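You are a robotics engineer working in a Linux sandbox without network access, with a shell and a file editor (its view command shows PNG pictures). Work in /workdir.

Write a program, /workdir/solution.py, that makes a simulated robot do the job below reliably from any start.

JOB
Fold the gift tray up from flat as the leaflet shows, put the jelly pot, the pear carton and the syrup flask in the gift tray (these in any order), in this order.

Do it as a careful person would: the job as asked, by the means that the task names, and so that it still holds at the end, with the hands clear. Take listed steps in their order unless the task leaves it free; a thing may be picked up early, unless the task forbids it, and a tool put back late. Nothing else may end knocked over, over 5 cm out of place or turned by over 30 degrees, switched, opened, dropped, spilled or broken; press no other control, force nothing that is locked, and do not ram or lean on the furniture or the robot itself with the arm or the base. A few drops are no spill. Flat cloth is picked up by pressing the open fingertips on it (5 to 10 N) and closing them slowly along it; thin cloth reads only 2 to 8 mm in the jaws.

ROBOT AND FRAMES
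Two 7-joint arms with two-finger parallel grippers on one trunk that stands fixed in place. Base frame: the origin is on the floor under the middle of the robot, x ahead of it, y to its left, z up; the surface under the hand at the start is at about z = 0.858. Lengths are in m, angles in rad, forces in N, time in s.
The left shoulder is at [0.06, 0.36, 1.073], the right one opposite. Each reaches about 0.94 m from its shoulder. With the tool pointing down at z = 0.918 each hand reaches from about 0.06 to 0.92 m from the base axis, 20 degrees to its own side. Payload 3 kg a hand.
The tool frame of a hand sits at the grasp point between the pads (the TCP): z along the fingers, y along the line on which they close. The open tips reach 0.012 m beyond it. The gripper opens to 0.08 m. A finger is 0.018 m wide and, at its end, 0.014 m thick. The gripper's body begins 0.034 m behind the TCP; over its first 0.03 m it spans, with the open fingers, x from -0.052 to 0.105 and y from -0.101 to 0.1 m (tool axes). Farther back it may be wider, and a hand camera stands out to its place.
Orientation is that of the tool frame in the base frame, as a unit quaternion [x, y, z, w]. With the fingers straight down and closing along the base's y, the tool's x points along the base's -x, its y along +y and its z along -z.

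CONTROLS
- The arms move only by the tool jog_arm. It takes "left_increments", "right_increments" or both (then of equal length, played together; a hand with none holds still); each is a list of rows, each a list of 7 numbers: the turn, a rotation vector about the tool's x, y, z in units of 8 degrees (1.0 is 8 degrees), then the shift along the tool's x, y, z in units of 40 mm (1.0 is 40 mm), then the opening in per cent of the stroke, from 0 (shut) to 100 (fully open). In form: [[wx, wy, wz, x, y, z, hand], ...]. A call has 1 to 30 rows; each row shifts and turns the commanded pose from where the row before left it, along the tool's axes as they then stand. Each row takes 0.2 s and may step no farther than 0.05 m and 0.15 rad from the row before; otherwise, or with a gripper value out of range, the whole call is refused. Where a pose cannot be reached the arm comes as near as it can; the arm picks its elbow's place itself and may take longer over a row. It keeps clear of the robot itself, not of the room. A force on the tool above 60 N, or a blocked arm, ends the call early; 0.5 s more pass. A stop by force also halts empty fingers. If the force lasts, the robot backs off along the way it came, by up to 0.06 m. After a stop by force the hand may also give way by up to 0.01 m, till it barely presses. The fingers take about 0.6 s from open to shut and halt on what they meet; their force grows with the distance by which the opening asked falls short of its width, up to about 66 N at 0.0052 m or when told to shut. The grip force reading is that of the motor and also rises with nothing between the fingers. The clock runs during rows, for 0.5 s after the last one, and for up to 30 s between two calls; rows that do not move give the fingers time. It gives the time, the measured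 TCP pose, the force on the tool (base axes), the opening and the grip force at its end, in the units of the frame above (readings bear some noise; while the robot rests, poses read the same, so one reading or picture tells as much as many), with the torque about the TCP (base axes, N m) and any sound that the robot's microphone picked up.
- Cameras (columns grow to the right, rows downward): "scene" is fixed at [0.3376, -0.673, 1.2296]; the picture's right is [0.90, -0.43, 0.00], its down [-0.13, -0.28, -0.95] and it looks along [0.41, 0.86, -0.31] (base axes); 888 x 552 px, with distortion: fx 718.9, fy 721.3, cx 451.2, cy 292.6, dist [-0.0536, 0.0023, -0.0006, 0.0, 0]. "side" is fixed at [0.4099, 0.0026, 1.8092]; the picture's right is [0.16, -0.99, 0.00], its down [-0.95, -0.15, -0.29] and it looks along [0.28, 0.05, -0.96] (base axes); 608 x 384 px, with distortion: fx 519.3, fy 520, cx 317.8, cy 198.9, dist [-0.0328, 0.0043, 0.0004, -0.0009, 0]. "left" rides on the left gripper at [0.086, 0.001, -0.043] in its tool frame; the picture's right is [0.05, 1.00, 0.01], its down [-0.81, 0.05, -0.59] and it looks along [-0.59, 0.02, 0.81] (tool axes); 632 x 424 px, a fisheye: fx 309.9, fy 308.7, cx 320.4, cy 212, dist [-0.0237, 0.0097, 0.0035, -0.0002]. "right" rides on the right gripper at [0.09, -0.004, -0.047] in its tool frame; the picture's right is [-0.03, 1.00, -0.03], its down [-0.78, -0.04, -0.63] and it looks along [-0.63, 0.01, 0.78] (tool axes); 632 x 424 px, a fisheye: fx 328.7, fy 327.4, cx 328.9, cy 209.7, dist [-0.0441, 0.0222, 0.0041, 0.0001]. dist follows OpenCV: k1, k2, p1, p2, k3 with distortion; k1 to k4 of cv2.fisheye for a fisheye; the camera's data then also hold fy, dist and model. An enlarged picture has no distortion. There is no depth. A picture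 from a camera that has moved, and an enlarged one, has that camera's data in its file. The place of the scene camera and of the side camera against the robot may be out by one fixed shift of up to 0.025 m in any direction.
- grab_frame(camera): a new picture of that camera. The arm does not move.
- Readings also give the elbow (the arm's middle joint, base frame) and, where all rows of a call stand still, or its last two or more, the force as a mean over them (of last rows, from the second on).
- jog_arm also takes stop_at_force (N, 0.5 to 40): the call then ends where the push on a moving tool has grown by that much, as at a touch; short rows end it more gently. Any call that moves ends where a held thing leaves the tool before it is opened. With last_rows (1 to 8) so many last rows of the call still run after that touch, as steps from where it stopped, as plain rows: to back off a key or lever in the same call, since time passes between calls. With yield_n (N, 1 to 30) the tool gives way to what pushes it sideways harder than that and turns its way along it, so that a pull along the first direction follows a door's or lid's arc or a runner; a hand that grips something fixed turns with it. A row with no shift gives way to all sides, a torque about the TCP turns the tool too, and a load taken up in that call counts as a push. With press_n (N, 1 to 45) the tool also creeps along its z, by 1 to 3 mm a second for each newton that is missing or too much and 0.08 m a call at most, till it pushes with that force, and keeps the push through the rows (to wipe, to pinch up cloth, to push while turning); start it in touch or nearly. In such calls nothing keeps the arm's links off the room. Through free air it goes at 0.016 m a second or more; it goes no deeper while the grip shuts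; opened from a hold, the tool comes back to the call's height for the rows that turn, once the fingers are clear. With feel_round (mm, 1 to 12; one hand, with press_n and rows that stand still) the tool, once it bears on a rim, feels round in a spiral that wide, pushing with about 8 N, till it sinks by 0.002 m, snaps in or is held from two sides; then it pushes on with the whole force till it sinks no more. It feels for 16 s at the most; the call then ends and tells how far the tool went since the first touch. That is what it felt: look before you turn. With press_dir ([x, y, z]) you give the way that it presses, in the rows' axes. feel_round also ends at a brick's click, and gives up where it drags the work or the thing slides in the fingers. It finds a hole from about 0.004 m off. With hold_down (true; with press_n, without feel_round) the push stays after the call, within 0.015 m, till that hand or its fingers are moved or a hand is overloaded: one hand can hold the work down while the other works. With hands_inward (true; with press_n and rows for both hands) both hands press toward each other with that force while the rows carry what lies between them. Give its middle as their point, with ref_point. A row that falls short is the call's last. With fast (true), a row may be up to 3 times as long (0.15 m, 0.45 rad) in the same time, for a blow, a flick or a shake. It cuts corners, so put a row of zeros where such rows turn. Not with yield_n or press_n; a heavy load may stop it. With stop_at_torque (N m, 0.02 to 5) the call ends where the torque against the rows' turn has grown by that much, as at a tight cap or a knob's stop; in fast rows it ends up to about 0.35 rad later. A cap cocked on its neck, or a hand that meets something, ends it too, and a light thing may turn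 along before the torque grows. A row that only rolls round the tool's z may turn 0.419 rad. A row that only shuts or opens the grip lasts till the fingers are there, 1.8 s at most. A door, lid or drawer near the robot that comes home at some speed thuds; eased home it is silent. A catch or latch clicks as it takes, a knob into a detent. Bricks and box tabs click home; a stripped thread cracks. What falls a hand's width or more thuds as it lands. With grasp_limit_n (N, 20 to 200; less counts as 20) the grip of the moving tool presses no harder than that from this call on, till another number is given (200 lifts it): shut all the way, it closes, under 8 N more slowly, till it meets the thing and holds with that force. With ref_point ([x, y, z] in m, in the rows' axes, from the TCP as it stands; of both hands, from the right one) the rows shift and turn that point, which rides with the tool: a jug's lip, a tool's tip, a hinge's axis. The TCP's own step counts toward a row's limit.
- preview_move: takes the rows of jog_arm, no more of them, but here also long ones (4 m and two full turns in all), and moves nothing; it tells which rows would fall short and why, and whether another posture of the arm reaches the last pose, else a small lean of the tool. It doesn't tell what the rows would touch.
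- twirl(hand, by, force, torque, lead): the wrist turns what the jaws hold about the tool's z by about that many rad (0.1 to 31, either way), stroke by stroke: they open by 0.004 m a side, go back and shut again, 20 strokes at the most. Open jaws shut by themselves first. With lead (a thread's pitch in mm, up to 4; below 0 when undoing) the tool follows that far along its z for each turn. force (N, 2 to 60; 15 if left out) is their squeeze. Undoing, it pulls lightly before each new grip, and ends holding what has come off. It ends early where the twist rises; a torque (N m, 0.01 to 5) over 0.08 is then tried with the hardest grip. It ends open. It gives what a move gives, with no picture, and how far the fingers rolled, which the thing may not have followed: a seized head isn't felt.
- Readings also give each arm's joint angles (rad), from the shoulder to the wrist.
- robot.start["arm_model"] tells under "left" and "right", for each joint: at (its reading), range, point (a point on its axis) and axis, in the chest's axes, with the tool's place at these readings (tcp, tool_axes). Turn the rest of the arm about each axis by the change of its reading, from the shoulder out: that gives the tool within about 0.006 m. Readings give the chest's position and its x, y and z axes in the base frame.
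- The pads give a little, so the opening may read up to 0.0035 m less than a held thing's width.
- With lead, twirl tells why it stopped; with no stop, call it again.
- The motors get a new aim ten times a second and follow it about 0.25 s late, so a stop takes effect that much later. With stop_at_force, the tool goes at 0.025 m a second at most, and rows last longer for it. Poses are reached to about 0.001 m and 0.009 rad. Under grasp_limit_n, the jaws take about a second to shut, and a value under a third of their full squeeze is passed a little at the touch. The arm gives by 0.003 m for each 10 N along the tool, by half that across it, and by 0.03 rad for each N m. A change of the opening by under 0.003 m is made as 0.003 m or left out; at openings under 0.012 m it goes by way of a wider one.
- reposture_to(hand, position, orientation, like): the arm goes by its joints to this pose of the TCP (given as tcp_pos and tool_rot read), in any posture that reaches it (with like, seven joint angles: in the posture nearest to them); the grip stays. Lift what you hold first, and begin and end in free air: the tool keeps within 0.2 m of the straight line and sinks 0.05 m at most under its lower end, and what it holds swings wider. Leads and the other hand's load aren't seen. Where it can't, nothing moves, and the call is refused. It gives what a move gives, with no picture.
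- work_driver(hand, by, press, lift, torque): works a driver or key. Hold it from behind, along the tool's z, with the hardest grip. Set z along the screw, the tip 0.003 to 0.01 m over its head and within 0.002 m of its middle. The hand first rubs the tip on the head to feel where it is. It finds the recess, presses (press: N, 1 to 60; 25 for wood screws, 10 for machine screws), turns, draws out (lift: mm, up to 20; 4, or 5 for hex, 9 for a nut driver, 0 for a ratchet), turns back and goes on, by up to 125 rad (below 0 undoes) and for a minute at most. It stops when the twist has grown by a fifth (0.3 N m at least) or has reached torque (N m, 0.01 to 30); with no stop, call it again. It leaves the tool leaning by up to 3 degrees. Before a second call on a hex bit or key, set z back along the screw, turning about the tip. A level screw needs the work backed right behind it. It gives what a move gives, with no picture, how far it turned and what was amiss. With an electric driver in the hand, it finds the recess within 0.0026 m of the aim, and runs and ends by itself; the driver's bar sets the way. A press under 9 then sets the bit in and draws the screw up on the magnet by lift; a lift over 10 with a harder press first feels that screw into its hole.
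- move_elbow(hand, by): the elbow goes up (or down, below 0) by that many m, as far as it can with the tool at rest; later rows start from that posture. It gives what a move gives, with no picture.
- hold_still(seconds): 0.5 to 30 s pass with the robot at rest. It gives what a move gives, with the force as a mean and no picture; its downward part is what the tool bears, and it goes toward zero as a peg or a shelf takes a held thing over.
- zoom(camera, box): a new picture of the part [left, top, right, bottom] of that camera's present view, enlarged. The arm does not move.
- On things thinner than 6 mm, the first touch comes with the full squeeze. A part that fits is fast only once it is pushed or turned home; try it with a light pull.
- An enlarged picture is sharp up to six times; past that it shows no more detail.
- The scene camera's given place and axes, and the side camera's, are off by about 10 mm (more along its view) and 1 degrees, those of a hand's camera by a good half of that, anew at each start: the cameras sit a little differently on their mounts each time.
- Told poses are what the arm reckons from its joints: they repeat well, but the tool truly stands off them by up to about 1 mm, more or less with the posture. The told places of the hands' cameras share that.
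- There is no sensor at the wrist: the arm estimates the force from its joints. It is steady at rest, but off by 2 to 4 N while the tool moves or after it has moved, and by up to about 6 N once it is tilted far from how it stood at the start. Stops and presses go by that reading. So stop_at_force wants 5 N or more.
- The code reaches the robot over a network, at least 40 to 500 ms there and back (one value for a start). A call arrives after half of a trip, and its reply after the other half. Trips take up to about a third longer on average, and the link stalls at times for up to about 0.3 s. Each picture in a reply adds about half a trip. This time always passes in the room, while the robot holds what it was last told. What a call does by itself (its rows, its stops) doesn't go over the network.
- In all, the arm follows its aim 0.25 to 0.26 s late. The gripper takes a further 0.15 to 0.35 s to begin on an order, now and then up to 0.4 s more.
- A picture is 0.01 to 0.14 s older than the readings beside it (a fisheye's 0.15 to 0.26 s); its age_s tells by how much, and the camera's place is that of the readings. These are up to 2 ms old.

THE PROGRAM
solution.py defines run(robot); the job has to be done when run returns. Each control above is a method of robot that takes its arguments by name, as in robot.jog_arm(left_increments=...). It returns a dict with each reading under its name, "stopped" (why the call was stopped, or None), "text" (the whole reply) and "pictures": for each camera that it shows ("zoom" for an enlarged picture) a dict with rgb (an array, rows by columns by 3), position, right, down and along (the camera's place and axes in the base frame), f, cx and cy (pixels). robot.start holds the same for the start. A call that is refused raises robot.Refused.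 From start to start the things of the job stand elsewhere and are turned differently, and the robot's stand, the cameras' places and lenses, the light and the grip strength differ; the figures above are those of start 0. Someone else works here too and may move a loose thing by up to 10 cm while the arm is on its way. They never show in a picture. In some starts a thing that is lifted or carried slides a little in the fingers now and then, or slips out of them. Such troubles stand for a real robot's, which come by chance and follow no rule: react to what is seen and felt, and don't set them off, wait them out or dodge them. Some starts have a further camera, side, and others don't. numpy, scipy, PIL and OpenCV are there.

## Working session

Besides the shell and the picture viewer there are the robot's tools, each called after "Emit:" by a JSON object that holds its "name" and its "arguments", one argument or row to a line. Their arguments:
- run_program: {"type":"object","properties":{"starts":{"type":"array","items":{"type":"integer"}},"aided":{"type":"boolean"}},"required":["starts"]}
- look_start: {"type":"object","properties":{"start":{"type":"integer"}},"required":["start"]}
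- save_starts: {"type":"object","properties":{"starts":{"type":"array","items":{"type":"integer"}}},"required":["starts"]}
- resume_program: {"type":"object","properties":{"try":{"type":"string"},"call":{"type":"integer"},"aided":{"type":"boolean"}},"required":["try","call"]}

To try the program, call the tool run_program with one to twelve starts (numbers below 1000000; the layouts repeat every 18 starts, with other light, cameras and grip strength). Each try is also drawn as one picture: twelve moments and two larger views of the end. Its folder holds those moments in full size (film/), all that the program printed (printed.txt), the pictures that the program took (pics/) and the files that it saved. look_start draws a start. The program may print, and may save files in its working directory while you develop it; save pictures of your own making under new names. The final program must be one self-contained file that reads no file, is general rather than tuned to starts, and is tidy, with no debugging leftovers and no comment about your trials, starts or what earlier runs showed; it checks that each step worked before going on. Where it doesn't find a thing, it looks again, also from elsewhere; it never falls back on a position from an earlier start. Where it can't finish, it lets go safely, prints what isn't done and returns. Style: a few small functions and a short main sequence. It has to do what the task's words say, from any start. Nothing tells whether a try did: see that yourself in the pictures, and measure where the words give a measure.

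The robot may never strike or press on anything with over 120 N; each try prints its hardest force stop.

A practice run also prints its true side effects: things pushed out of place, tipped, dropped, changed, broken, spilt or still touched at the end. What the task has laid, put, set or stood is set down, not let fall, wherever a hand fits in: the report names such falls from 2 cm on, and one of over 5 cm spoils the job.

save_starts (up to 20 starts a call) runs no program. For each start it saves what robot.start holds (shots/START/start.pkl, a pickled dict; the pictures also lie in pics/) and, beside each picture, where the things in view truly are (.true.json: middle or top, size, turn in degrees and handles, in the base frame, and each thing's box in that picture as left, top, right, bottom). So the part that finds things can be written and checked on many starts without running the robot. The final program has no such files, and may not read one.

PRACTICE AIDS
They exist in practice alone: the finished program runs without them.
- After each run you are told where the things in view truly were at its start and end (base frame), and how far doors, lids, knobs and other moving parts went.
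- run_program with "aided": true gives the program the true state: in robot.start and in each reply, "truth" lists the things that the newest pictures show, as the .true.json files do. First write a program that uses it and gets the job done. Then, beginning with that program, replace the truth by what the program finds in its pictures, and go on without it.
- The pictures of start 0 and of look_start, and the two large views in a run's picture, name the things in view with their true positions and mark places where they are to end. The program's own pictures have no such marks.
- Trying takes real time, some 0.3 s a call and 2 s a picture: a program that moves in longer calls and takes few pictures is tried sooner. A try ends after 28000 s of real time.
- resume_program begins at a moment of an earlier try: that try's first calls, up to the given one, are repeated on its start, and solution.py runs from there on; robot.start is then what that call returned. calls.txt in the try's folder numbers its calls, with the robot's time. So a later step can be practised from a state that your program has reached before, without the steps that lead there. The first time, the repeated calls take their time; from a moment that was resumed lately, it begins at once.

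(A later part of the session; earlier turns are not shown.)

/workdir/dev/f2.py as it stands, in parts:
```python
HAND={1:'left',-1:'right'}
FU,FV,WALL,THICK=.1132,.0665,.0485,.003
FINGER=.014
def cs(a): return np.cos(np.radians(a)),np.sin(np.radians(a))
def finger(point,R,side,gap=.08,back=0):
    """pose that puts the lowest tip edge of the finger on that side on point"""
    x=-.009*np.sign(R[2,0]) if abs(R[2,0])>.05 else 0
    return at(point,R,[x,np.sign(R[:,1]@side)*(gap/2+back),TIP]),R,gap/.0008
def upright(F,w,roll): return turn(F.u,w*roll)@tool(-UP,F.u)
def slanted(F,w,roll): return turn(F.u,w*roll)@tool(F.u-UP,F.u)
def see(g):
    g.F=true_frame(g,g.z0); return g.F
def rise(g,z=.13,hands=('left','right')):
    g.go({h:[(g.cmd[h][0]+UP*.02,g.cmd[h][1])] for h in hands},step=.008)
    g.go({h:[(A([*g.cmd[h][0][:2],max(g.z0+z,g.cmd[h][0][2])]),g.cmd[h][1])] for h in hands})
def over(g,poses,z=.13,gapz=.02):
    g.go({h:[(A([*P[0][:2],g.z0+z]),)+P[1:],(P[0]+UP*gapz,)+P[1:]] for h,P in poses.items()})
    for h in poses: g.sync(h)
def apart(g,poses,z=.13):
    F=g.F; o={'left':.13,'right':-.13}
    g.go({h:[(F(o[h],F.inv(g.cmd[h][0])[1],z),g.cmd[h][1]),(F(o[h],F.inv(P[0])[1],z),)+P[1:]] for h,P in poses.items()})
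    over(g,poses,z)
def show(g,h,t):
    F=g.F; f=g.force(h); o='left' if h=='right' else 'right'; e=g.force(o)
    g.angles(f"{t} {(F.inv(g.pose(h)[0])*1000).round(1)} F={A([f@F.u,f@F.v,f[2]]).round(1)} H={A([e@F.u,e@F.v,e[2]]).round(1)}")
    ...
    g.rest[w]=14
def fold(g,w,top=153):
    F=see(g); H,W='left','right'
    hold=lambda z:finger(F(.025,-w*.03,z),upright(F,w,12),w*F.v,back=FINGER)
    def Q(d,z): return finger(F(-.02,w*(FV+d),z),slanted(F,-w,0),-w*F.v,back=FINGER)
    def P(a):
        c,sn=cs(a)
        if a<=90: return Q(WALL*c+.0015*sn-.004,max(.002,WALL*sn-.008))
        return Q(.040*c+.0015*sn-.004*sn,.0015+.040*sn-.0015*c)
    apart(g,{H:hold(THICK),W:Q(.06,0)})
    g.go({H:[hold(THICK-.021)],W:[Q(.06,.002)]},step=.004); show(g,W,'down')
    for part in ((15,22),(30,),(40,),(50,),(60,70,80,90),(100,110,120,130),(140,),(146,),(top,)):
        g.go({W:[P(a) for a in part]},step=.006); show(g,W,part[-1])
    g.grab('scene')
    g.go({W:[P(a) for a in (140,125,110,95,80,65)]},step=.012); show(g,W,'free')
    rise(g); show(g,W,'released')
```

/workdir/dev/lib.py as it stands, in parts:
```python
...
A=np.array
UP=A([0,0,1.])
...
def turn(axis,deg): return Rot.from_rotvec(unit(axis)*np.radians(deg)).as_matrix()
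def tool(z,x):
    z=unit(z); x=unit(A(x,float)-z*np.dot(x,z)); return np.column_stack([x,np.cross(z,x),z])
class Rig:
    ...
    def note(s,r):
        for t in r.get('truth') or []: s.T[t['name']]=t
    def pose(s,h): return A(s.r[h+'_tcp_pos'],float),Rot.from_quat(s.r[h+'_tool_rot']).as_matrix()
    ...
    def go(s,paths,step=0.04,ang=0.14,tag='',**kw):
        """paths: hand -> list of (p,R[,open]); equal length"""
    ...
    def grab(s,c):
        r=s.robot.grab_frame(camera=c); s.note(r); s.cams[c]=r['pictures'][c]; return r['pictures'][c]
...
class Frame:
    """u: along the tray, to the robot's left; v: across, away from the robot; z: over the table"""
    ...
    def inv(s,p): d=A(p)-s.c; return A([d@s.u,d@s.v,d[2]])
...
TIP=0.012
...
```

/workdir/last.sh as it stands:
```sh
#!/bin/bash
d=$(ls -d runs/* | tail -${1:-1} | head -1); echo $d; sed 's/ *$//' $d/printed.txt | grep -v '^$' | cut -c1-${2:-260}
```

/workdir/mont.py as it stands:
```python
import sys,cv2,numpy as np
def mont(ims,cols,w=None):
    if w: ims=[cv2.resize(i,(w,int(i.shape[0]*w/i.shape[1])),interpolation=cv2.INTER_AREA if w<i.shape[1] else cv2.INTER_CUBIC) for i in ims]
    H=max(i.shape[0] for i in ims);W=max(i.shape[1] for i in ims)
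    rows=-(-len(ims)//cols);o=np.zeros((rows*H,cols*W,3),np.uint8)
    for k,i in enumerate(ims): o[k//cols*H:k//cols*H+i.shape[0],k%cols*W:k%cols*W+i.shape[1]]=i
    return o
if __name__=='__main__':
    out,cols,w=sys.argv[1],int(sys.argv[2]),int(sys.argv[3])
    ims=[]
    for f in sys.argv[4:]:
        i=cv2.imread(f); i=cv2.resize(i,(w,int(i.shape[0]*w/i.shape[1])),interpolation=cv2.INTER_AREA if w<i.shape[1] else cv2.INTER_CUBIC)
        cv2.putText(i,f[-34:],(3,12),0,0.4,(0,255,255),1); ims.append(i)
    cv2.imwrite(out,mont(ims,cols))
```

```bash
cd /workdir && ./last.sh
```

```text
runs/036_start8
   ANG down [  4.9 -83.6  15.4] F=[ 0.4 -0.2  0. ] H=[-0.8  1.4 24.6] [0.534, 0.182, 0.866] 90.0 0
   ANG in [  4.4 -75.   14.5] F=[ -1.7 -12.    6.4] H=[-1.5  2.  24.5] [0.534, 0.182, 0.866] 90.0 0
   ANG 21.0 [  4.7 -61.6  80.2] F=[  1.8 -14.6   3.7] H=[-0.9  4.3 24.3] [0.539, 0.182, 0.89] 90.0 19 bw=6.3 fw=17
   ANG 42.0 [  4.8 -24.5 139. ] F=[  1.5 -10.9   7.7] H=[-0.8  2.1 24.3] [0.552, 0.182, 0.911] 90.0 42 bw=6.3 fw=41
   ANG free [  5.1 -84.9  76. ] F=[-0.5  0.9  2.3] H=[-0.9  2.  24.5] [0.537, 0.182, 0.883] 90.0 14 bw=1.3 fw=14
   ANG released [  5.2 -85.9 130. ] F=[0.6 0.2 0.6] H=[ 0.3  2.2 -1.4] [0.535, 0.182, 0.866] 90.0 0 bw=1.1 fw=14
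   ANG down [ 4.5 81.8 21.1] F=[0.9 0.2 2.7] H=[ 0.1  0.5 31.5] [0.535, 0.182, 0.866] 90.0 0 fw=14
   ANG in [ 4.8 72.9 21.1] F=[-0.6 12.3  3. ] H=[ 0.2  0.6 32.2] [0.535, 0.182, 0.866] 90.0 0 fw=17
   ANG 21.0 [ 5.  51.7 85.1] F=[-1.3  5.9  1.1] H=[ 0.1  0.3 31.7] [0.532, 0.182, 0.886] 90.0 17 bw=17 fw=34
   ANG 42.0 [  4.8  13.1 139. ] F=[-0.5  5.1  2.1] H=[ 0.1  0.2 32.1] [0.52, 0.182, 0.909] 90.0 39 bw=39 fw=32
   ANG free [ 4.5 78.4 80.2] F=[ 0.2 -1.8  1. ] H=[ 0.2  0.5 32.4] [0.533, 0.182, 0.882] 90.0 14 bw=13 fw=18
   ANG released [  5.1  78.7 129.4] F=[ 0.3  0.5 -0.5] H=[0.5 0.9 0. ] [0.532, 0.183, 0.866] 91.0 0 bw=13 fw=17
   ANG down [-22.5 181.4  18. ] F=[-1.   1.1 -0.2] H=[  8.4 -15.   43.7] [0.532, 0.183, 0.866] 91.0 0 bw=13 fw=17
   ANG 22 [-22.3 163.8  26.5] F=[ 0.3  5.3 -2.5] H=[  7.8 -14.7  42.6] [0.532, 0.183, 0.866] 91.0 0 bw=13 fw=25
   ANG 30 [-22.2 161.1  31.9] F=[ 3.2  3.7 -3.1] H=[  7.4 -14.9  43.1] [0.532, 0.183, 0.866] 91.0 0 bw=13 fw=32
   ANG 40 [-22.4 156.9  37.8] F=[ 3.1  6.9 -2.1] H=[  7.1 -14.9  43.2] [0.532, 0.183, 0.866] 91.0 0 bw=13 fw=40
   ANG 50 [-22.7 151.1  43.8] F=[ 2.3  6.3 -4.9] H=[  7.  -14.6  42.9] [0.532, 0.183, 0.866] 91.0 0 bw=13 fw=51
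   ANG 90 [-23.  121.   55.3] F=[ 3.4  6.6 -3.3] H=[  6.8 -14.5  42.9] [0.532, 0.182, 0.866] 91.0 0 bw=13 fw=91
   ANG 130 [-23.4  96.7  49.9] F=[ 0.1  8.8 -1.7] H=[  6.6 -14.1  42.8] [0.532, 0.182, 0.866] 91.0 0 bw=13 fw=127
   ANG 140 [-23.7  91.8  45.8] F=[0.9 8.2 1.5] H=[  6.4 -14.1  42.8] [0.532, 0.182, 0.866] 91.0 0 bw=13 fw=135 lfe=-0.9 rfe=-0.9
   ANG 146 [-23.7  90.6  44.5] F=[-0.9  9.4  3.2] H=[  6.3 -14.   42.7] [0.532, 0.182, 0.866] 91.0 0 bw=13 fw=137 lfe=-4.2 rfe=-4.2
   ANG 153 [-23.9  88.4  42.3] F=[ 0.3 10.4  7.3] H=[  6.3 -13.9  42.7] [0.533, 0.182, 0.866] 91.0 0 bw=13 fw=140 lfe=-10 rfe=-10
   ANG free [-21.  139.1  51.6] F=[1.4 1.5 0. ] H=[  6.  -13.4  42.2] [0.533, 0.182, 0.866] 91.0 0 bw=13 fw=77 lfe=-1.1 rfe=-1.1
   ANG released [-22.3 138.8 131.7] F=[-0.   1.1 -0.5] H=[ 0.7 -0.8  0.5] [0.532, 0.182, 0.866] 91.0 0 bw=13 fw=77 lfe=-1.1 rfe=-1.1
   ANG down [ -22.  -180.3   17.4] F=[0.2 2.  0.7] H=[ 6.1 -5.  37.8] [0.532, 0.182, 0.866] 91.0 0 bw=13 fw=77 lfe=-1.1 rfe=-1.1
   ANG 22 [ -22.  -164.2   24.9] F=[-0.  -3.4 -1.9] H=[ 6.  -4.7 37.5] [0.533, 0.182, 0.866] 91.0 0 bw=20 fw=77 lfe=-1.1 rfe=-1.1
   ANG 30 [ -21.9 -161.7   30.4] F=[-2.3 -4.7 -1.8] H=[ 6.  -4.7 37.6] [0.533, 0.182, 0.866] 91.0 0 bw=27 fw=77 lfe=-1.1 rfe=-1.1
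   ANG 40 [ -21.9 -157.5   36.9] F=[-1.7 -6.1 -3.1] H=[ 6.  -4.5 37.7] [0.533, 0.182, 0.866] 91.0 0 bw=36 fw=77 lfe=-1.1 rfe=-1.1
   ANG 50 [ -21.9 -152.1   42.7] F=[-2.1 -6.9 -0.8] H=[ 5.8 -4.4 37.5] [0.533, 0.182, 0.866] 91.0 0 bw=46 fw=77 lfe=-1.1 rfe=-1.1
[114.9]  right n=8 p=[ -22.1 -148.3   45.9] e=[-30.3  -0.6  -9.4] 0.3deg F=[-5.4 -2.6  0.6] gap=0.0781 gf=0.1  right hand out of reach, approached as far as the arm can: row 2 (row 2: the arm would meet the other arm; short by 0.004 m and 0.0 rad)
ERR reach
                                                                                                                                                                                                                                                                    
```

```bash
cd /workdir && python3 - <<'EOF'
s=open('dev/f2.py').read()
i=s.index('def fold(')
s=s[:i]+'''def fold(g,w,top=148):
    F=see(g); H,W='left','right'
    hold=lambda z:finger(F(.05,-w*.03,z),turn(F.v,-6)@upright(F,w,12),w*F.v,back=FINGER)
    def Q(d,z): return finger(F(-.035,w*(FV+d),z),slanted(F,-w,0),-w*F.v,back=FINGER)
    def P(a):
        c,sn=cs(a)
        if a<=90: return Q(WALL*c+.0015*sn-.004,max(.002,WALL*sn-.008))
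        return Q(.042*c+.0015*sn-.004*sn,.0015+.040*sn-.0015*c)
    def now():
        p,R=g.pose(W); q=F.inv(p+R@A([-.009,np.sign(R[:,1]@F.v*-w)*(g.r[W+'_finger_gap']/2+FINGER),TIP])); return np.degrees(np.arctan2(q[2]-.0015,w*q[1]-FV))
    apart(g,{H:hold(THICK),W:Q(.06,0)})
    g.go({H:[hold(THICK-.016)],W:[Q(.06,.002)]},step=.004); show(g,W,'down')
    for part in ((15,22,30,40,50,60,70,80,90),(100,110,120,130,140,top,top+5)):
        g.go({W:[P(a) for a in part]},step=.006); show(g,W,(part[-1],now().round()))
    a=top+5
    for k in range(4):
        if now()>top-1: break
        a+=min(8,1.5*(top-now())); g.go({W:[P(a)]},step=.004); show(g,W,(round(a),now().round()))
    g.go({W:[P(a) for a in (140,125,110,95,80,65)]},step=.012); show(g,W,'free')
    rise(g)
def across(F,s,w=1,roll=0): return turn(F.u,w*roll)@tool(-UP,s*F.u)
def steady(F,s,z): return finger(F(s*.07,.03,z),across(F,s,-1,12),-F.v,back=FINGER)
def ears(g,s,top=142):
    F=see(g); H,W=HAND[-s],HAND[s]
    def P(w,a,z):
        c,sn=cs(a); off=.0015+.009*abs(sn)+FINGER*abs(c)
        return F(s*(.110+.04*c+off*sn),w*(FV+.002-.04*sn+off*c),z+TIP),across(F,s),0
    over(g,{H:steady(F,-s,THICK),W:P(1,-50,.05)})
    g.go({H:[steady(F,-s,THICK-.012)]},step=.004); show(g,W,'held')
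    for w in (1,-1):
        g.go({W:[P(w,-50,.065),P(w,-50,.03)]},step=.02)
        g.go({W:[P(w,a,.03) for a in np.linspace(-35,top,13)]},step=.012); show(g,W,'ear')
        g.go({W:[P(w,a,.03) for a in (120,95,70,55)]+[P(w,55,.065)]},step=.02); show(g,W,'free')
    rise(g)
'''
open('dev/f2.py','w').write(s)
EOF
cat > dev/m.py <<'EOF'
def main(g,robot):
    g.note(robot.hold_still(seconds=0.5)); g.quiet=True; g.z0=.8646; g.rest={}
    fold(g,1); fold(g,-1)
    F=see(g)
    g.go({'left':[(F(.15,0,.15),across(F,1))]*2,'right':[(F(-.15,0,.2),tool(-UP,-F.v)),(F(-.1,0,.2),across(F,-1))]})
    g.grab('scene'); g.grab('left'); g.grab('right')
    ears(g,1); ears(g,-1)
    g.grab('scene'); g.grab('left'); g.grab('right')
EOF
cat dev/lib.py dev/f2.py dev/m.py > solution.py; cat runs/036_start8/calls.txt | tr '\n' ';' | sed 's/jog_arm//g'
```

```text
1 1.2 s hold_still;2 5.7 s ;3 7.9 s ;4 11.9 s ;5 13.2 s ;6 14.1 s ;7 16.3 s ;8 18.4 s ;9 20.3 s ;10 21.7 s ;11 22.6 s ;12 23.9 s ;13 25.1 s ;14 26.3 s hold_still;15 31.9 s ;16 34.1 s ;17 36.8 s ;18 39.0 s ;19 41.7 s ;20 44.5 s ;21 47.6 s ;22 49.0 s ;23 50.3 s ;24 53.6 s ;25 55.8 s ;26 58.8 s ;27 61.0 s ;28 63.7 s ;29 66.5 s ;30 69.6 s ;31 71.0 s ;32 72.3 s ;33 75.6 s ;34 77.7 s ;35 81.2 s ;36 82.7 s ;37 83.8 s ;38 85.1 s ;39 86.2 s ;40 88.6 s ;41 91.0 s ;42 92.1 s ;43 93.1 s ;44 94.0 s ;45 94.3 s grab_frame;46 97.3 s ;47 99.4 s ;48 100.9 s ;49 104.0 s ;50 106.0 s ;51 108.9 s ;52 110.4 s ;53 111.5 s ;54 112.7 s ;55 113.8 s ;56 114.9 s ;
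```

Emit:
{"name": "resume_program", "arguments": {
  "try": "036_start8",
  "call": 32,
  "aided": true
}}

```text
start 8: the program ran to its end; ended at 110 s after 14 calls; force stops 0; side effects: gift tray is still touched; gift tray back is still touched; picture: runs/037_start8/film.png
truly, at the start (base frame, m): gift tray middle [0.597, 0.071, 0.866], turned 116.0 degrees; jelly pot middle [0.644, -0.24, 0.912], turned -103.0 degrees; gift tray inside top [0.593, 0.069, 0.867], turned 116.0 degrees; pear carton middle [0.558, -0.201, 0.921], turned 34.0 degrees; syrup flask middle [0.484, -0.155, 0.941], turned -6.0 degrees; hazelnut cup middle [0.523, -0.353, 0.902], turned -110.0 degrees; gift tray right back ear middle [0.456, 0.157, 0.866], turned to 0.0 degrees (shut 90.0, open 0.0); gift tray right outer wall middle [0.537, 0.195, 0.866], turned to 0.0 degrees (shut 90.0, open 0.0); gift tray right wall top middle [0.525, 0.219, 0.866], turned to 0.0 degrees (shut 90.0, open 0.0); gift tray back wall middle [0.515, 0.032, 0.866], turned to 0.0 degrees (shut 90.0, open 0.0); gift tray right inner wall middle [0.513, 0.244, 0.866], turned to 0.0 degrees (shut 90.0, open 0.0); gift tray right board middle [0.562, -0.196, 0.871], turned 65.0 degrees; gift tray right front ear middle [0.617, 0.235, 0.866], turned to 0.0 degrees (shut 90.0, open 0.0); gift tray front wall middle [0.679, 0.11, 0.866], turned to 0.0 degrees (shut 90.0, open 0.0); gift tray left back ear middle [0.577, -0.093, 0.866], turned to 0.0 degrees (shut 90.0, open 0.0); gift tray left outer wall middle [0.657, -0.053, 0.866], turned to 0.0 degrees (shut 90.0, open 0.0)
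truly, at the end (base frame, m): gift tray middle [0.533, 0.182, 0.866], turned 92.0 degrees; jelly pot middle [0.644, -0.24, 0.912], turned -103.0 degrees; gift tray inside top [0.529, 0.182, 0.867], turned 92.0 degrees; pear carton middle [0.558, -0.201, 0.921], turned 34.0 degrees; syrup flask middle [0.484, -0.155, 0.941], turned -6.0 degrees; gift tray front wall middle [0.604, 0.184, 0.89], turned to 77.7 degrees (shut 90.0, open 0.0); gift tray back wall middle [0.463, 0.18, 0.89], turned to 83.1 degrees (shut 90.0, open 0.0); gift tray right front ear middle [0.605, 0.323, 0.887], turned to -9.7 degrees (shut 90.0, open 0.0); gift tray left back ear middle [0.468, 0.041, 0.889], turned to 0.2 degrees (shut 90.0, open 0.0); gift tray right outer wall middle [0.529, 0.32, 0.866], turned to 0.1 degrees (shut 90.0, open 0.0); gift tray right wall top middle [0.528, 0.347, 0.866], turned to 0.2 degrees (shut 90.0, open 0.0); gift tray right inner wall middle [0.527, 0.374, 0.866], turned to -0.0 degrees (shut 90.0, open 0.0); gift tray left outer wall middle [0.537, 0.045, 0.866], turned to 0.1 degrees (shut 90.0, open 0.0); gift tray right back ear middle [0.46, 0.319, 0.889], turned to 0.1 degrees (shut 90.0, open 0.0); gift tray left front ear middle [0.613, 0.045, 0.887], turned to -9.7 degrees (shut 90.0, open 0.0); gift tray left wall top middle [0.538, 0.017, 0.866], turned to 0.2 degrees (shut 90.0, open 0.0)
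truly, parts that move: gift tray right back ear turns from 90 (shut) to 0 (open) degrees: 0 at the start, -0.1 to 0.1 on the way, 0.1 at the end; gift tray right outer wall turns from 90 (shut) to 0 (open) degrees: 0 at the start, 0 to 0.5 on the way, 0.1 at the end; gift tray right wall top turns from 90 (shut) to 0 (open) degrees: 0 at the start, 0 to 0.2 on the way, 0.2 at the end; gift tray back wall turns from 90 (shut) to 0 (open) degrees: 0 at the start, -0.1 to 83.1 on the way, 83.1 at the end; gift tray right inner wall turns from 90 (shut) to 0 (open) degrees: 0 at the start, 0 to 0 on the way, -0 at the end; gift tray right front ear turns from 90 (shut) to 0 (open) degrees: 0 at the start, -24.5 to 0.1 on the way, -9.7 at the end; gift tray front wall turns from 90 (shut) to 0 (open) degrees: 0 at the start, -0.1 to 145.6 on the way, 77.7 at the end; gift tray left back ear turns from 90 (shut) to 0 (open) degrees: 0 at the start, -0.1 to 0.2 on the way, 0.2 at the end
                                                                                                                                                                                                                                                                                                                                                                                                                                                                                                                                                                                                                                                                                                                                                                                                                                                                                                                                                                                                                                                                                                                                                                                                                                                                                                                                                                                                                                                           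                                                                                                                                                                                                                                                                                                                                                                                                                                                                                                                                                                                                                                                                                                                                                                                                                                                                                                                                                                                                                                                                                                                                       .
```

```bash
cd /workdir && ./last.sh; d=$(ls -d runs/* | tail -1); python3 mont.py v/a.png 3 600 $(ls $d/pics/*.png | tail -6)
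```

```text
runs/037_start8
   ANG down [-37.7 179.9  16.8] F=[ 0.6  1.9 -0.6] H=[ 4.4 -9.5 30.7] [0.532, 0.183, 0.866] 91.0 0 bw=13 fw=17
   ANG (90, np.float64(92.0)) [-38.8 118.5  54.2] F=[ 1.8  6.2 -1.7] H=[ 2.  -9.5 29.6] [0.532, 0.183, 0.866] 91.0 0 bw=13 fw=94
   ANG (153, np.float64(143.0)) [-39.5  86.1  41.3] F=[ 2.1 13.5  7.8] H=[ 1.6 -9.6 30.2] [0.532, 0.183, 0.866] 91.0 0 bw=13 fw=142 lfe=-13 rfe=-13
   ANG (161, np.float64(147.0)) [-39.8  84.2  38.9] F=[ 1.2 11.4  9.6] H=[ 2.  -9.2 29.8] [0.532, 0.183, 0.866] 91.0 0 bw=13 fw=146 lfe=-24 rfe=-24
   ANG free [-38.4 136.9  50.9] F=[-1.5  0.6 -1. ] H=[ 1.9 -9.  29.8] [0.532, 0.182, 0.866] 91.0 0 bw=13 fw=78 lfe=-9.7 rfe=-9.7
   ANG down [ -37.  -180.4   16.7] F=[0.3 0.5 0.3] H=[ 1.2 -4.2 28.6] [0.532, 0.182, 0.866] 91.0 0 bw=13 fw=78 lfe=-9.7 rfe=-9.7
[109.8]  right n=18 p=[ -36.5 -124.6   55.4] e=[-6.6  0.5  0.1] 0.4deg F=[-3.6 -3.2  1.6] gap=0.0787 gf=0.0  right hand out of reach, approached as far as the arm can: row 18 (row 18: the arm would meet the other arm; short by 0.004 m and 0.0 rad)
ERR reach
                                                                                                                                                                                                                                                                    ls: cannot access 'runs/037_start8/pics/*.png': No such file or directory
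Traceback (most recent call last):
  File "/workdir/mont.py", line 14, in <module>
    cv2.imwrite(out,mont(ims,cols))
                    ~~~~^^^^^^^^^^
  File "/workdir/mont.py", line 4, in mont
    H=max(i.shape[0] for i in ims);W=max(i.shape[1] for i in ims)
ValueError: max() iterable argument is empty
```

View /workdir/v/a.png

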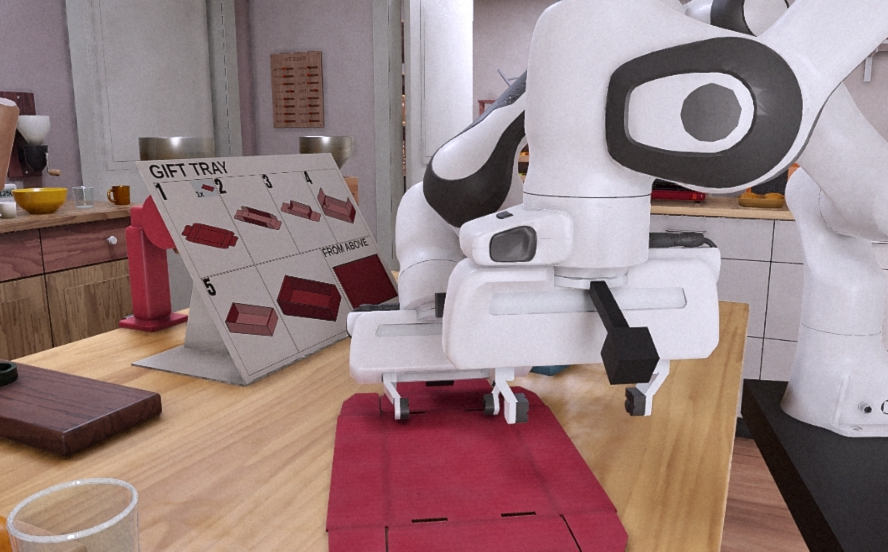

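```bash
cd /workdir && d=$(ls -d runs/* | tail -1); ls $d/film; python3 mont.py v/a.png 2 800 $(ls $d/film/*.png | tail -2)
```

```text
00_24s.png
01_32s.png
02_44s.png
03_50s.png
04_56s.png
05_61s.png
06_72s.png
07_79s.png
08_86s.png
09_93s.png
10_105s.png
11_110s.png
```

View /workdir/v/a.png

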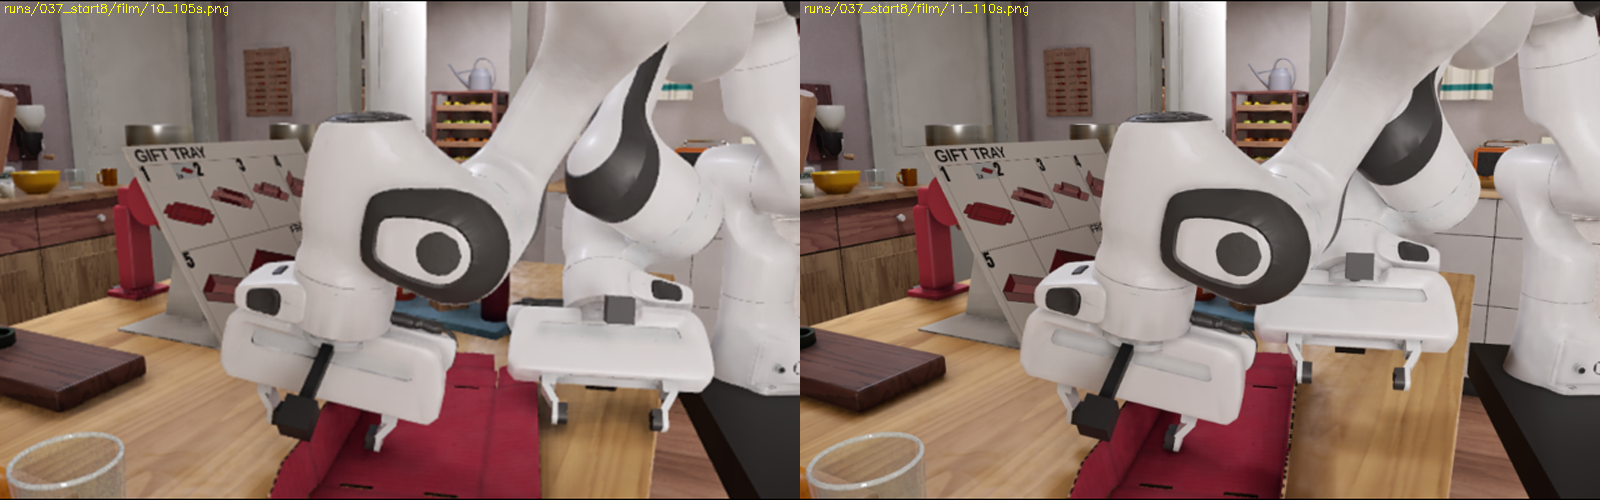

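```bash
cd /workdir && python3 - <<'EOF'
s=open('dev/f2.py').read()
s=s.replace('''    F=see(g); H,W='left','right'
    hold=lambda z:finger(F(.05,-w*.03,z),turn(F.v,-6)@upright(F,w,12),w*F.v,back=FINGER)
    def Q(d,z): return finger(F(-.035,w*(FV+d),z),slanted(F,-w,0),-w*F.v,back=FINGER)
''','''    F=see(g); H,W=HAND[w],HAND[-w]
    hold=lambda z:finger(F(w*.03,-w*.03,z),upright(F,w,12) if w>0 else slanted(F,w,4),w*F.v,back=FINGER)
    def Q(d,z): return finger(F(-w*.03,w*(FV+d),z),slanted(F,-w,0) if w>0 else upright(F,w,0),-w*F.v,.08 if w>0 else .03,back=FINGER)
''').replace('top=148','top=152')
open('dev/f2.py','w').write(s)
s=open('dev/m.py').read().replace('fold(g,1); fold(g,-1)','fold(g,-1); fold(g,1)')
open('dev/m.py','w').write(s)
EOF
cat dev/lib.py dev/f2.py dev/m.py > solution.py
cat > pics.sh <<'EOF'
#!/bin/bash
d=$(ls -d runs/* | tail -1); rm -f v/a.png; python3 mont.py v/a.png ${2:-3} ${3:-600} $(ls $d/pics/*.png | tail -${1:-6})
EOF
chmod +x pics.sh
```

```text
(no output)
```

Emit:
{"name": "resume_program", "arguments": {
  "try": "036_start8",
  "call": 32,
  "aided": true
}}

```text
start 8: the program ran to its end; ended at 179 s after 47 calls; force stops 0; side effects: none; picture: runs/038_start8/film.png
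truly, at the start (base frame, m): gift tray middle [0.597, 0.071, 0.866], turned 116.0 degrees; jelly pot middle [0.644, -0.24, 0.912], turned -103.0 degrees; gift tray inside top [0.593, 0.069, 0.867], turned 116.0 degrees; pear carton middle [0.558, -0.201, 0.921], turned 34.0 degrees; syrup flask middle [0.484, -0.155, 0.941], turned -6.0 degrees; hazelnut cup middle [0.523, -0.353, 0.902], turned -110.0 degrees; gift tray right back ear middle [0.456, 0.157, 0.866], turned to 0.0 degrees (shut 90.0, open 0.0); gift tray right outer wall middle [0.537, 0.195, 0.866], turned to 0.0 degrees (shut 90.0, open 0.0); gift tray right wall top middle [0.525, 0.219, 0.866], turned to 0.0 degrees (shut 90.0, open 0.0); gift tray back wall middle [0.515, 0.032, 0.866], turned to 0.0 degrees (shut 90.0, open 0.0); gift tray right inner wall middle [0.513, 0.244, 0.866], turned to 0.0 degrees (shut 90.0, open 0.0); gift tray right board middle [0.562, -0.196, 0.871], turned 65.0 degrees; gift tray right front ear middle [0.617, 0.235, 0.866], turned to 0.0 degrees (shut 90.0, open 0.0); gift tray front wall middle [0.679, 0.11, 0.866], turned to 0.0 degrees (shut 90.0, open 0.0); gift tray left back ear middle [0.577, -0.093, 0.866], turned to 0.0 degrees (shut 90.0, open 0.0); gift tray left outer wall middle [0.657, -0.053, 0.866], turned to 0.0 degrees (shut 90.0, open 0.0)
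truly, at the end (base frame, m): gift tray middle [0.533, 0.183, 0.866], turned 91.0 degrees; jelly pot middle [0.644, -0.24, 0.912], turned -103.0 degrees; gift tray inside top [0.529, 0.183, 0.867], turned 91.0 degrees; pear carton middle [0.558, -0.201, 0.921], turned 34.0 degrees; syrup flask middle [0.484, -0.155, 0.941], turned -6.0 degrees; gift tray left back ear middle [0.492, 0.063, 0.894], turned to 71.3 degrees (shut 90.0, open 0.0); gift tray right front ear middle [0.574, 0.303, 0.894], turned to 73.2 degrees (shut 90.0, open 0.0); gift tray front wall middle [0.604, 0.185, 0.89], turned to 79.2 degrees (shut 90.0, open 0.0); gift tray left outer wall middle [0.536, 0.046, 0.866], turned to 0.0 degrees (shut 90.0, open 0.0); gift tray left front ear middle [0.579, 0.064, 0.894], turned to 70.2 degrees (shut 90.0, open 0.0); gift tray left wall top middle [0.536, 0.019, 0.866], turned to 0.1 degrees (shut 90.0, open 0.0); gift tray left inner wall middle [0.537, -0.008, 0.866], turned to -0.0 degrees (shut 90.0, open 0.0); gift tray right outer wall middle [0.531, 0.321, 0.866], turned to 0.0 degrees (shut 90.0, open 0.0); gift tray right back ear middle [0.487, 0.302, 0.894], turned to 71.2 degrees (shut 90.0, open 0.0); gift tray right wall top middle [0.53, 0.348, 0.866], turned to 0.1 degrees (shut 90.0, open 0.0); gift tray back wall middle [0.462, 0.182, 0.89], turned to 78.1 degrees (shut 90.0, open 0.0)
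truly, parts that move: gift tray right back ear turns from 90 (shut) to 0 (open) degrees: 0 at the start, -48.5 to 139.3 on the way, 71.2 at the end; gift tray right outer wall turns from 90 (shut) to 0 (open) degrees: 0 at the start, 0 to 0.3 on the way, 0 at the end; gift tray right wall top turns from 90 (shut) to 0 (open) degrees: 0 at the start, 0 to 0.2 on the way, 0.1 at the end; gift tray back wall turns from 90 (shut) to 0 (open) degrees: 0 at the start, 0 to 152.8 on the way, 78.1 at the end; gift tray right inner wall turns from 90 (shut) to 0 (open) degrees: 0 at the start, 0 to 0 on the way, -0 at the end; gift tray right front ear turns from 90 (shut) to 0 (open) degrees: 0 at the start, -39 to 138.9 on the way, 73.2 at the end; gift tray front wall turns from 90 (shut) to 0 (open) degrees: 0 at the start, 0 to 150 on the way, 79.2 at the end; gift tray left back ear turns from 90 (shut) to 0 (open) degrees: 0 at the start, -48.5 to 140.2 on the way, 71.3 at the end
                                                                                                                                                                                                                                                                                                                                                                                                                                                                                                                                                                                                                                                                                                                                                                                                                                                                                                                                                                                                                                                                                                                                                                                                                                                                                                                                                                                                                                                            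                                                                                                                                                                                                                                                                                                                                                                                                                                                                                                                                                                                                                                                                                                                                                                                                                                                                                                                                                                                                                                                                                                                                      .
```

```bash
cd /workdir && ./last.sh; ./pics.sh
```

```text
runs/038_start8
   ANG down [  29.9 -156.3   13.8] F=[0.4 0.9 2.5] H=[-0.3  2.3 23.9] [0.532, 0.183, 0.866] 91.0 0 bw=13 fw=17
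   ANG (90, np.float64(90.0)) [ 30.  -94.6  53.4] F=[ 1.6 -5.9  5. ] H=[-0.   1.8 22.5] [0.533, 0.183, 0.866] 91.0 0 bw=91 fw=17
   ANG (157, np.float64(147.0)) [ 30.  -59.6  35.3] F=[  3.4 -15.4  17.2] H=[ 0.2  1.7 22.5] [0.533, 0.183, 0.866] 91.0 0 bw=146 fw=17 lbe=-23 rbe=-23
   ANG (164, np.float64(154.0)) [ 30.1 -57.6  31.1] F=[  4.2 -12.1  16.9] H=[ 0.1  1.8 22.3] [0.533, 0.183, 0.866] 91.0 0 bw=153 fw=17 lbe=-48 rbe=-48
   ANG free [  29.5 -114.3   47.5] F=[1.6 2.1 0.6] H=[ 0.6  2.2 23.6] [0.533, 0.183, 0.866] 91.0 0 bw=80 fw=17 lbe=-28 rbe=-28
   ANG down [-32.4 180.2  17. ] F=[0.2 1.  0.1] H=[ 3.  -8.8 31.2] [0.533, 0.183, 0.866] 91.0 0 bw=80 fw=17 lbe=-28 rbe=-28
   ANG (90, np.float64(91.0)) [-33.4 119.2  54.5] F=[ 1.9  6.8 -3.3] H=[ 2.7 -9.  31.7] [0.533, 0.183, 0.866] 91.0 0 bw=80 fw=93 lbe=-28 rbe=-28
   ANG (157, np.float64(143.0)) [-34.3  86.5  40.7] F=[-0.2 10.3  9.8] H=[ 2.6 -8.6 31.2] [0.533, 0.183, 0.866] 91.0 0 bw=80 fw=142 lbe=-28 lfe=-15 rbe=-28 rfe=-15
   ANG (165, np.float64(149.0)) [-34.3  84.5  37.4] F=[-0.7  8.7 12.4] H=[ 2.6 -8.6 31. ] [0.533, 0.183, 0.866] 91.0 0 bw=80 fw=147 lbe=-28 lfe=-28 rbe=-28 rfe=-28
   ANG (170, np.float64(152.0)) [-34.4  83.2  35.1] F=[-0.1  9.2 14.4] H=[ 2.6 -8.6 31. ] [0.533, 0.183, 0.866] 91.0 0 bw=80 fw=150 lbe=-28 lfe=-39 rbe=-28 rfe=-39
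   ANG free [-33.1 138.1  51.5] F=[ 1.7  0.5 -0.5] H=[ 1.9 -8.4 31.7] [0.533, 0.183, 0.866] 91.0 0 bw=80 fw=82 lbe=-28 lfe=-22 rbe=-28 rfe=-22
   ANG held [121.5 109.9  82. ] F=[0.1 0.7 1.9] H=[-3.2 -2.  17.1] [0.533, 0.183, 0.866] 91.0 0 bw=80 fw=82 lbe=-28 lfe=-22 rbe=-28 rfe=-22
   ANG ear [90.2 29.9 41.5] F=[ 0.8 -2.   1.9] H=[-2.7 -1.8 17.2] [0.533, 0.183, 0.866] 91.0 0 bw=80 fw=82 lbe=-28 lfe=-22 rbe=-28 rfe=139
   ANG free [147.5  45.6  76.7] F=[-0.6  0.5  0. ] H=[-2.6 -1.1 16.8] [0.533, 0.183, 0.866] 91.0 0 bw=80 fw=79 lbe=-28 lfe=-22 rbe=-28 rfe=73
   ANG ear [ 90.1 -29.6  41.2] F=[ 1.4 -0.1  1.7] H=[-1.  -1.8 17.3] [0.533, 0.183, 0.866] 91.0 0 bw=83 fw=79 lbe=-28 lfe=-22 rbe=139 rfe=73
   ANG free [147.  -45.8  76.3] F=[ 1.2 -0.3  0.3] H=[-1.5 -2.1 17.9] [0.533, 0.183, 0.866] 91.0 0 bw=80 fw=79 lbe=-28 lfe=-22 rbe=71 rfe=73
   ANG held [-122.5  110.6   81.6] F=[ 1.7  1.7 -1.4] H=[ 2.  -3.3 19.8] [0.533, 0.183, 0.866] 91.0 0 bw=80 fw=79 lbe=-28 lfe=-22 rbe=71 rfe=73
   ANG ear [-89.5  28.8  42.3] F=[-1.8 -0.   0.1] H=[ 1.4 -2.6 19.1] [0.533, 0.183, 0.866] 91.0 0 bw=80 fw=84 lbe=-28 lfe=138 rbe=71 rfe=73
   ANG free [-146.    45.8   76.6] F=[ 0.9 -1.6 -0.7] H=[ 1.8 -3.1 20.1] [0.533, 0.183, 0.866] 91.0 0 bw=80 fw=79 lbe=-28 lfe=70 rbe=71 rfe=73
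   ANG ear [-89.3 -29.4  41.3] F=[-1.   1.8  0.6] H=[ 1.3 -2.3 19.3] [0.533, 0.183, 0.866] 91.0 0 bw=83 fw=79 lbe=140 lfe=70 rbe=71 rfe=73
   ANG free [-146.1  -46.1   75.9] F=[-0.4  1.5 -1.8] H=[ 2.1 -1.9 18.7] [0.533, 0.183, 0.866] 91.0 0 bw=83 fw=79 lbe=71 lfe=70 rbe=71 rfe=73
                                                                                                                                                                                                                                                                    
```

View /workdir/v/a.png

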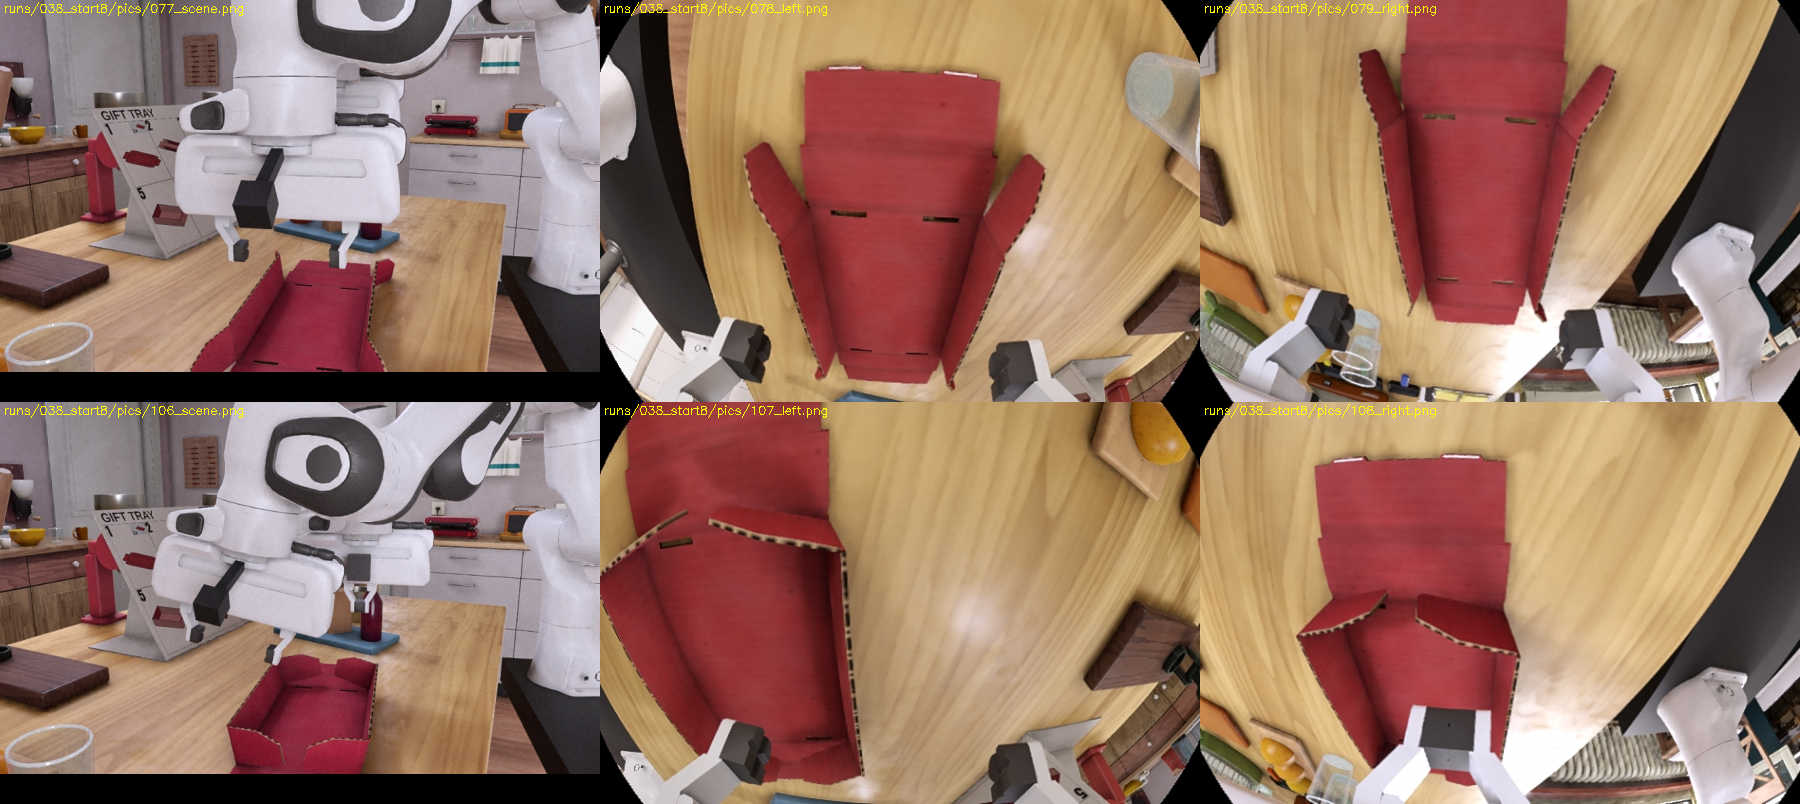

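```bash
cd /workdir && cat >> dev/f2.py <<'EOF'
def along(F,s,roll=0): return turn(F.v,-s*roll)@tool(-UP,-F.v)
END=.215
def end_up(g,s):
    F=see(g); H,W=HAND[-s],HAND[s]; L=END-FU
    def P(a,pin,z): c,sn=cs(a); return finger(F(s*(FU+L*c-pin),0,z+L*sn),along(F,s,3),s*F.u,.05)
    over(g,{H:steady(F,-s,THICK),W:P(0,-.008,0)},.15)
    g.go({H:[steady(F,-s,THICK-.014)],W:[P(0,-.008,.0012)]},step=.004); show(g,W,'held')
    pin=.004
    g.go({W:[P(0,-.001,.0008),P(0,.001,-.001),P(0,pin,-.001),P(0,pin,0)]},step=.003); show(g,W,'in')
    for a in (10,20,30,40,50):
        g.go({W:[P(b,pin,.0012-b*.0001) for b in (a-5,a)]},step=.006); show(g,W,a)
    g.grab('scene')
    g.go({W:[P(b,0,-.005) for b in (40,30,20)]+[P(15,-.01,-.005)]},step=.012); show(g,W,'free')
EOF
sed -i 's/along(F,s,3),s\*F.u,.05)/along(F,s,4),s*F.u,.08)/' dev/f2.py
cat > dev/m.py <<'EOF'
def main(g,robot):
    g.note(robot.hold_still(seconds=0.5)); g.quiet=True; g.z0=.8646; g.rest={}
    F=see(g); R=along(F,1,4); print(R[:,1], F.u)
    end_up(g,1)
    g.grab('scene'); g.grab('left'); g.grab('right')
EOF
cat dev/lib.py dev/f2.py dev/m.py > solution.py; tail -5 runs/038_start8/calls.txt; python3 - <<'EOF'
exec(open('/workdir/solution.py').read())
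F=Frame((.5,0),(0,1,0),.86); print(along(F,1,4)[:,1], upright(F,1,4)[:,1])
EOF
```

```text
75 176.2 s jog_arm
76 177.5 s jog_arm
77 177.8 s grab_frame
78 178.1 s grab_frame
79 178.5 s grab_frame
[ 0.      0.9976 -0.0698] [ 0.9976  0.     -0.0698]
```

Emit:
{"name": "resume_program", "arguments": {
  "try": "038_start8",
  "call": 76,
  "aided": true
}}

```text
start 8: the program ran to its end; ended at 199 s after 14 calls; force stops 0; side effects: gift tray is still touched; picture: runs/039_start8/film.png
truly, at the start (base frame, m): gift tray middle [0.597, 0.071, 0.866], turned 116.0 degrees; jelly pot middle [0.644, -0.24, 0.912], turned -103.0 degrees; gift tray inside top [0.593, 0.069, 0.867], turned 116.0 degrees; pear carton middle [0.558, -0.201, 0.921], turned 34.0 degrees; syrup flask middle [0.484, -0.155, 0.941], turned -6.0 degrees; hazelnut cup middle [0.523, -0.353, 0.902], turned -110.0 degrees; gift tray right back ear middle [0.456, 0.157, 0.866], turned to 0.0 degrees (shut 90.0, open 0.0); gift tray right outer wall middle [0.537, 0.195, 0.866], turned to 0.0 degrees (shut 90.0, open 0.0); gift tray right wall top middle [0.525, 0.219, 0.866], turned to 0.0 degrees (shut 90.0, open 0.0); gift tray back wall middle [0.515, 0.032, 0.866], turned to 0.0 degrees (shut 90.0, open 0.0); gift tray right inner wall middle [0.513, 0.244, 0.866], turned to 0.0 degrees (shut 90.0, open 0.0); gift tray right board middle [0.562, -0.196, 0.871], turned 65.0 degrees; gift tray right front ear middle [0.617, 0.235, 0.866], turned to 0.0 degrees (shut 90.0, open 0.0); gift tray front wall middle [0.679, 0.11, 0.866], turned to 0.0 degrees (shut 90.0, open 0.0); gift tray left back ear middle [0.577, -0.093, 0.866], turned to 0.0 degrees (shut 90.0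, open 0.0); gift tray left outer wall middle [0.657, -0.053, 0.866], turned to 0.0 degrees (shut 90.0, open 0.0)
truly, at the end (base frame, m): gift tray middle [0.534, 0.183, 0.866], turned 91.0 degrees; jelly pot middle [0.644, -0.24, 0.912], turned -103.0 degrees; gift tray inside top [0.53, 0.183, 0.867], turned 91.0 degrees; pear carton middle [0.558, -0.201, 0.921], turned 34.0 degrees; syrup flask middle [0.484, -0.155, 0.941], turned -6.0 degrees; gift tray right inner wall middle [0.53, 0.372, 0.885], turned to 1.1 degrees (shut 90.0, open 0.0); gift tray right wall top middle [0.531, 0.347, 0.876], turned to 7.3 degrees (shut 90.0, open 0.0); gift tray right outer wall middle [0.531, 0.32, 0.871], turned to 11.2 degrees (shut 90.0, open 0.0); gift tray left front ear middle [0.58, 0.064, 0.894], turned to 70.1 degrees (shut 90.0, open 0.0); gift tray front wall middle [0.605, 0.185, 0.89], turned to 77.5 degrees (shut 90.0, open 0.0); gift tray right back ear middle [0.487, 0.302, 0.894], turned to 71.2 degrees (shut 90.0, open 0.0); gift tray right front ear middle [0.575, 0.303, 0.894], turned to 73.2 degrees (shut 90.0, open 0.0); gift tray left outer wall middle [0.536, 0.046, 0.866], turned to 0.0 degrees (shut 90.0, open 0.0); gift tray left wall top middle [0.537, 0.019, 0.866], turned to 0.1 degrees (shut 90.0, open 0.0); gift tray left back ear middle [0.492, 0.063, 0.894], turned to 71.3 degrees (shut 90.0, open 0.0); gift tray left inner wall middle [0.537, -0.008, 0.866], turned to -0.0 degrees (shut 90.0, open 0.0)
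truly, parts that move: gift tray right back ear turns from 90 (shut) to 0 (open) degrees: 0 at the start, -48.5 to 139.3 on the way, 71.2 at the end; gift tray right outer wall turns from 90 (shut) to 0 (open) degrees: 0 at the start, 0 to 31.7 on the way, 11.2 at the end; gift tray right wall top turns from 90 (shut) to 0 (open) degrees: 0 at the start, 0 to 21.8 on the way, 7.3 at the end; gift tray back wall turns from 90 (shut) to 0 (open) degrees: 0 at the start, 0 to 152.8 on the way, 78.1 at the end; gift tray right inner wall turns from 90 (shut) to 0 (open) degrees: 0 at the start, 0 to 14.1 on the way, 1.1 at the end; gift tray right front ear turns from 90 (shut) to 0 (open) degrees: 0 at the start, -39 to 138.9 on the way, 73.2 at the end; gift tray front wall turns from 90 (shut) to 0 (open) degrees: 0 at the start, 0 to 150 on the way, 77.5 at the end; gift tray left back ear turns from 90 (shut) to 0 (open) degrees: 0 at the start, -48.5 to 140.2 on the way, 71.3 at the end
                                                                                                                                                                                                                                                                                                                                                                                                                                                                                                                                                                                                                                                                                                                                                                                                                                                                                                                                                                                                                                                                                                                                                                                                                                                                                                                                                                                                                                                   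                                                                                                                                                                                                                                                                                                                                                                                                                                                                                                                                                                                                                                                                                                                                                                                                                                                                                                                                                                                                                                                                                                                                               .
```

```bash
cd /workdir && ./last.sh; ./pics.sh 4 2 700
```

```text
runs/039_start8
[-0.0175  0.9974 -0.0698] [-0.0176  0.9998  0.    ]
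   ANG held [183.8   0.1  16.1] F=[ 0.6 -0.5  1.7] H=[-4.1 -0.8 20.4] [0.534, 0.183, 0.866] 91.0 0 bw=78 fw=79 lbe=71 lfe=70 rbe=71 rfe=73
   ANG in [174.4  -0.   15.7] F=[10.1 -1.8  5.5] H=[-3.8 -0.6 20.4] [0.534, 0.183, 0.866] 91.0 0 bw=78 fw=80 lbe=71 lfe=70 rbe=71 rfe=78
   ANG 10 [172.8   0.   32.2] F=[ 7.1 -0.4  0.1] H=[-3.7 -0.6 20.4] [0.534, 0.183, 0.866] 91.0 0 bw=78 fw=78 lbe=71 lfe=70 rbe=71 rfe=73 riw=4.3 row=5.2 rwt=4.8
   ANG 20 [167.6  -0.1  48.8] F=[ 6.9 -1.7  0.5] H=[-3.7 -0.5 20.4] [0.534, 0.183, 0.866] 91.0 0 bw=78 fw=78 lbe=71 lfe=70 rbe=71 rfe=73 riw=9.5 row=9.9 rwt=10
   ANG 30 [159.7   0.2  63.9] F=[ 6.2 -1.6  0.5] H=[-3.5 -0.5 20.3] [0.534, 0.183, 0.866] 91.0 0 bw=78 fw=78 lbe=71 lfe=70 rbe=71 rfe=73 riw=13 row=16 rwt=14
   ANG 40 [149.4   0.2  76.9] F=[ 7.  -1.1  1.4] H=[-3.4 -0.4 20.4] [0.534, 0.183, 0.866] 91.0 0 bw=78 fw=78 lbe=71 lfe=70 rbe=71 rfe=73 riw=14 row=23 rwt=19
   ANG 50 [136.5   0.1  89.5] F=[ 5.7 -0.5  1.6] H=[-3.2 -0.2 20.1] [0.534, 0.183, 0.866] 91.0 0 bw=78 fw=78 lbe=71 lfe=70 rbe=71 rfe=73 riw=14 row=32 rwt=22
   ANG free [182.3   0.6  36.2] F=[-1.1  0.2  2.1] H=[-3.6 -0.6 20.7] [0.534, 0.183, 0.866] 91.0 0 bw=78 fw=78 lbe=71 lfe=70 rbe=71 rfe=73 riw=1.1 row=11 rwt=7.3
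                                                                                                                                                                                                                                                                    
```

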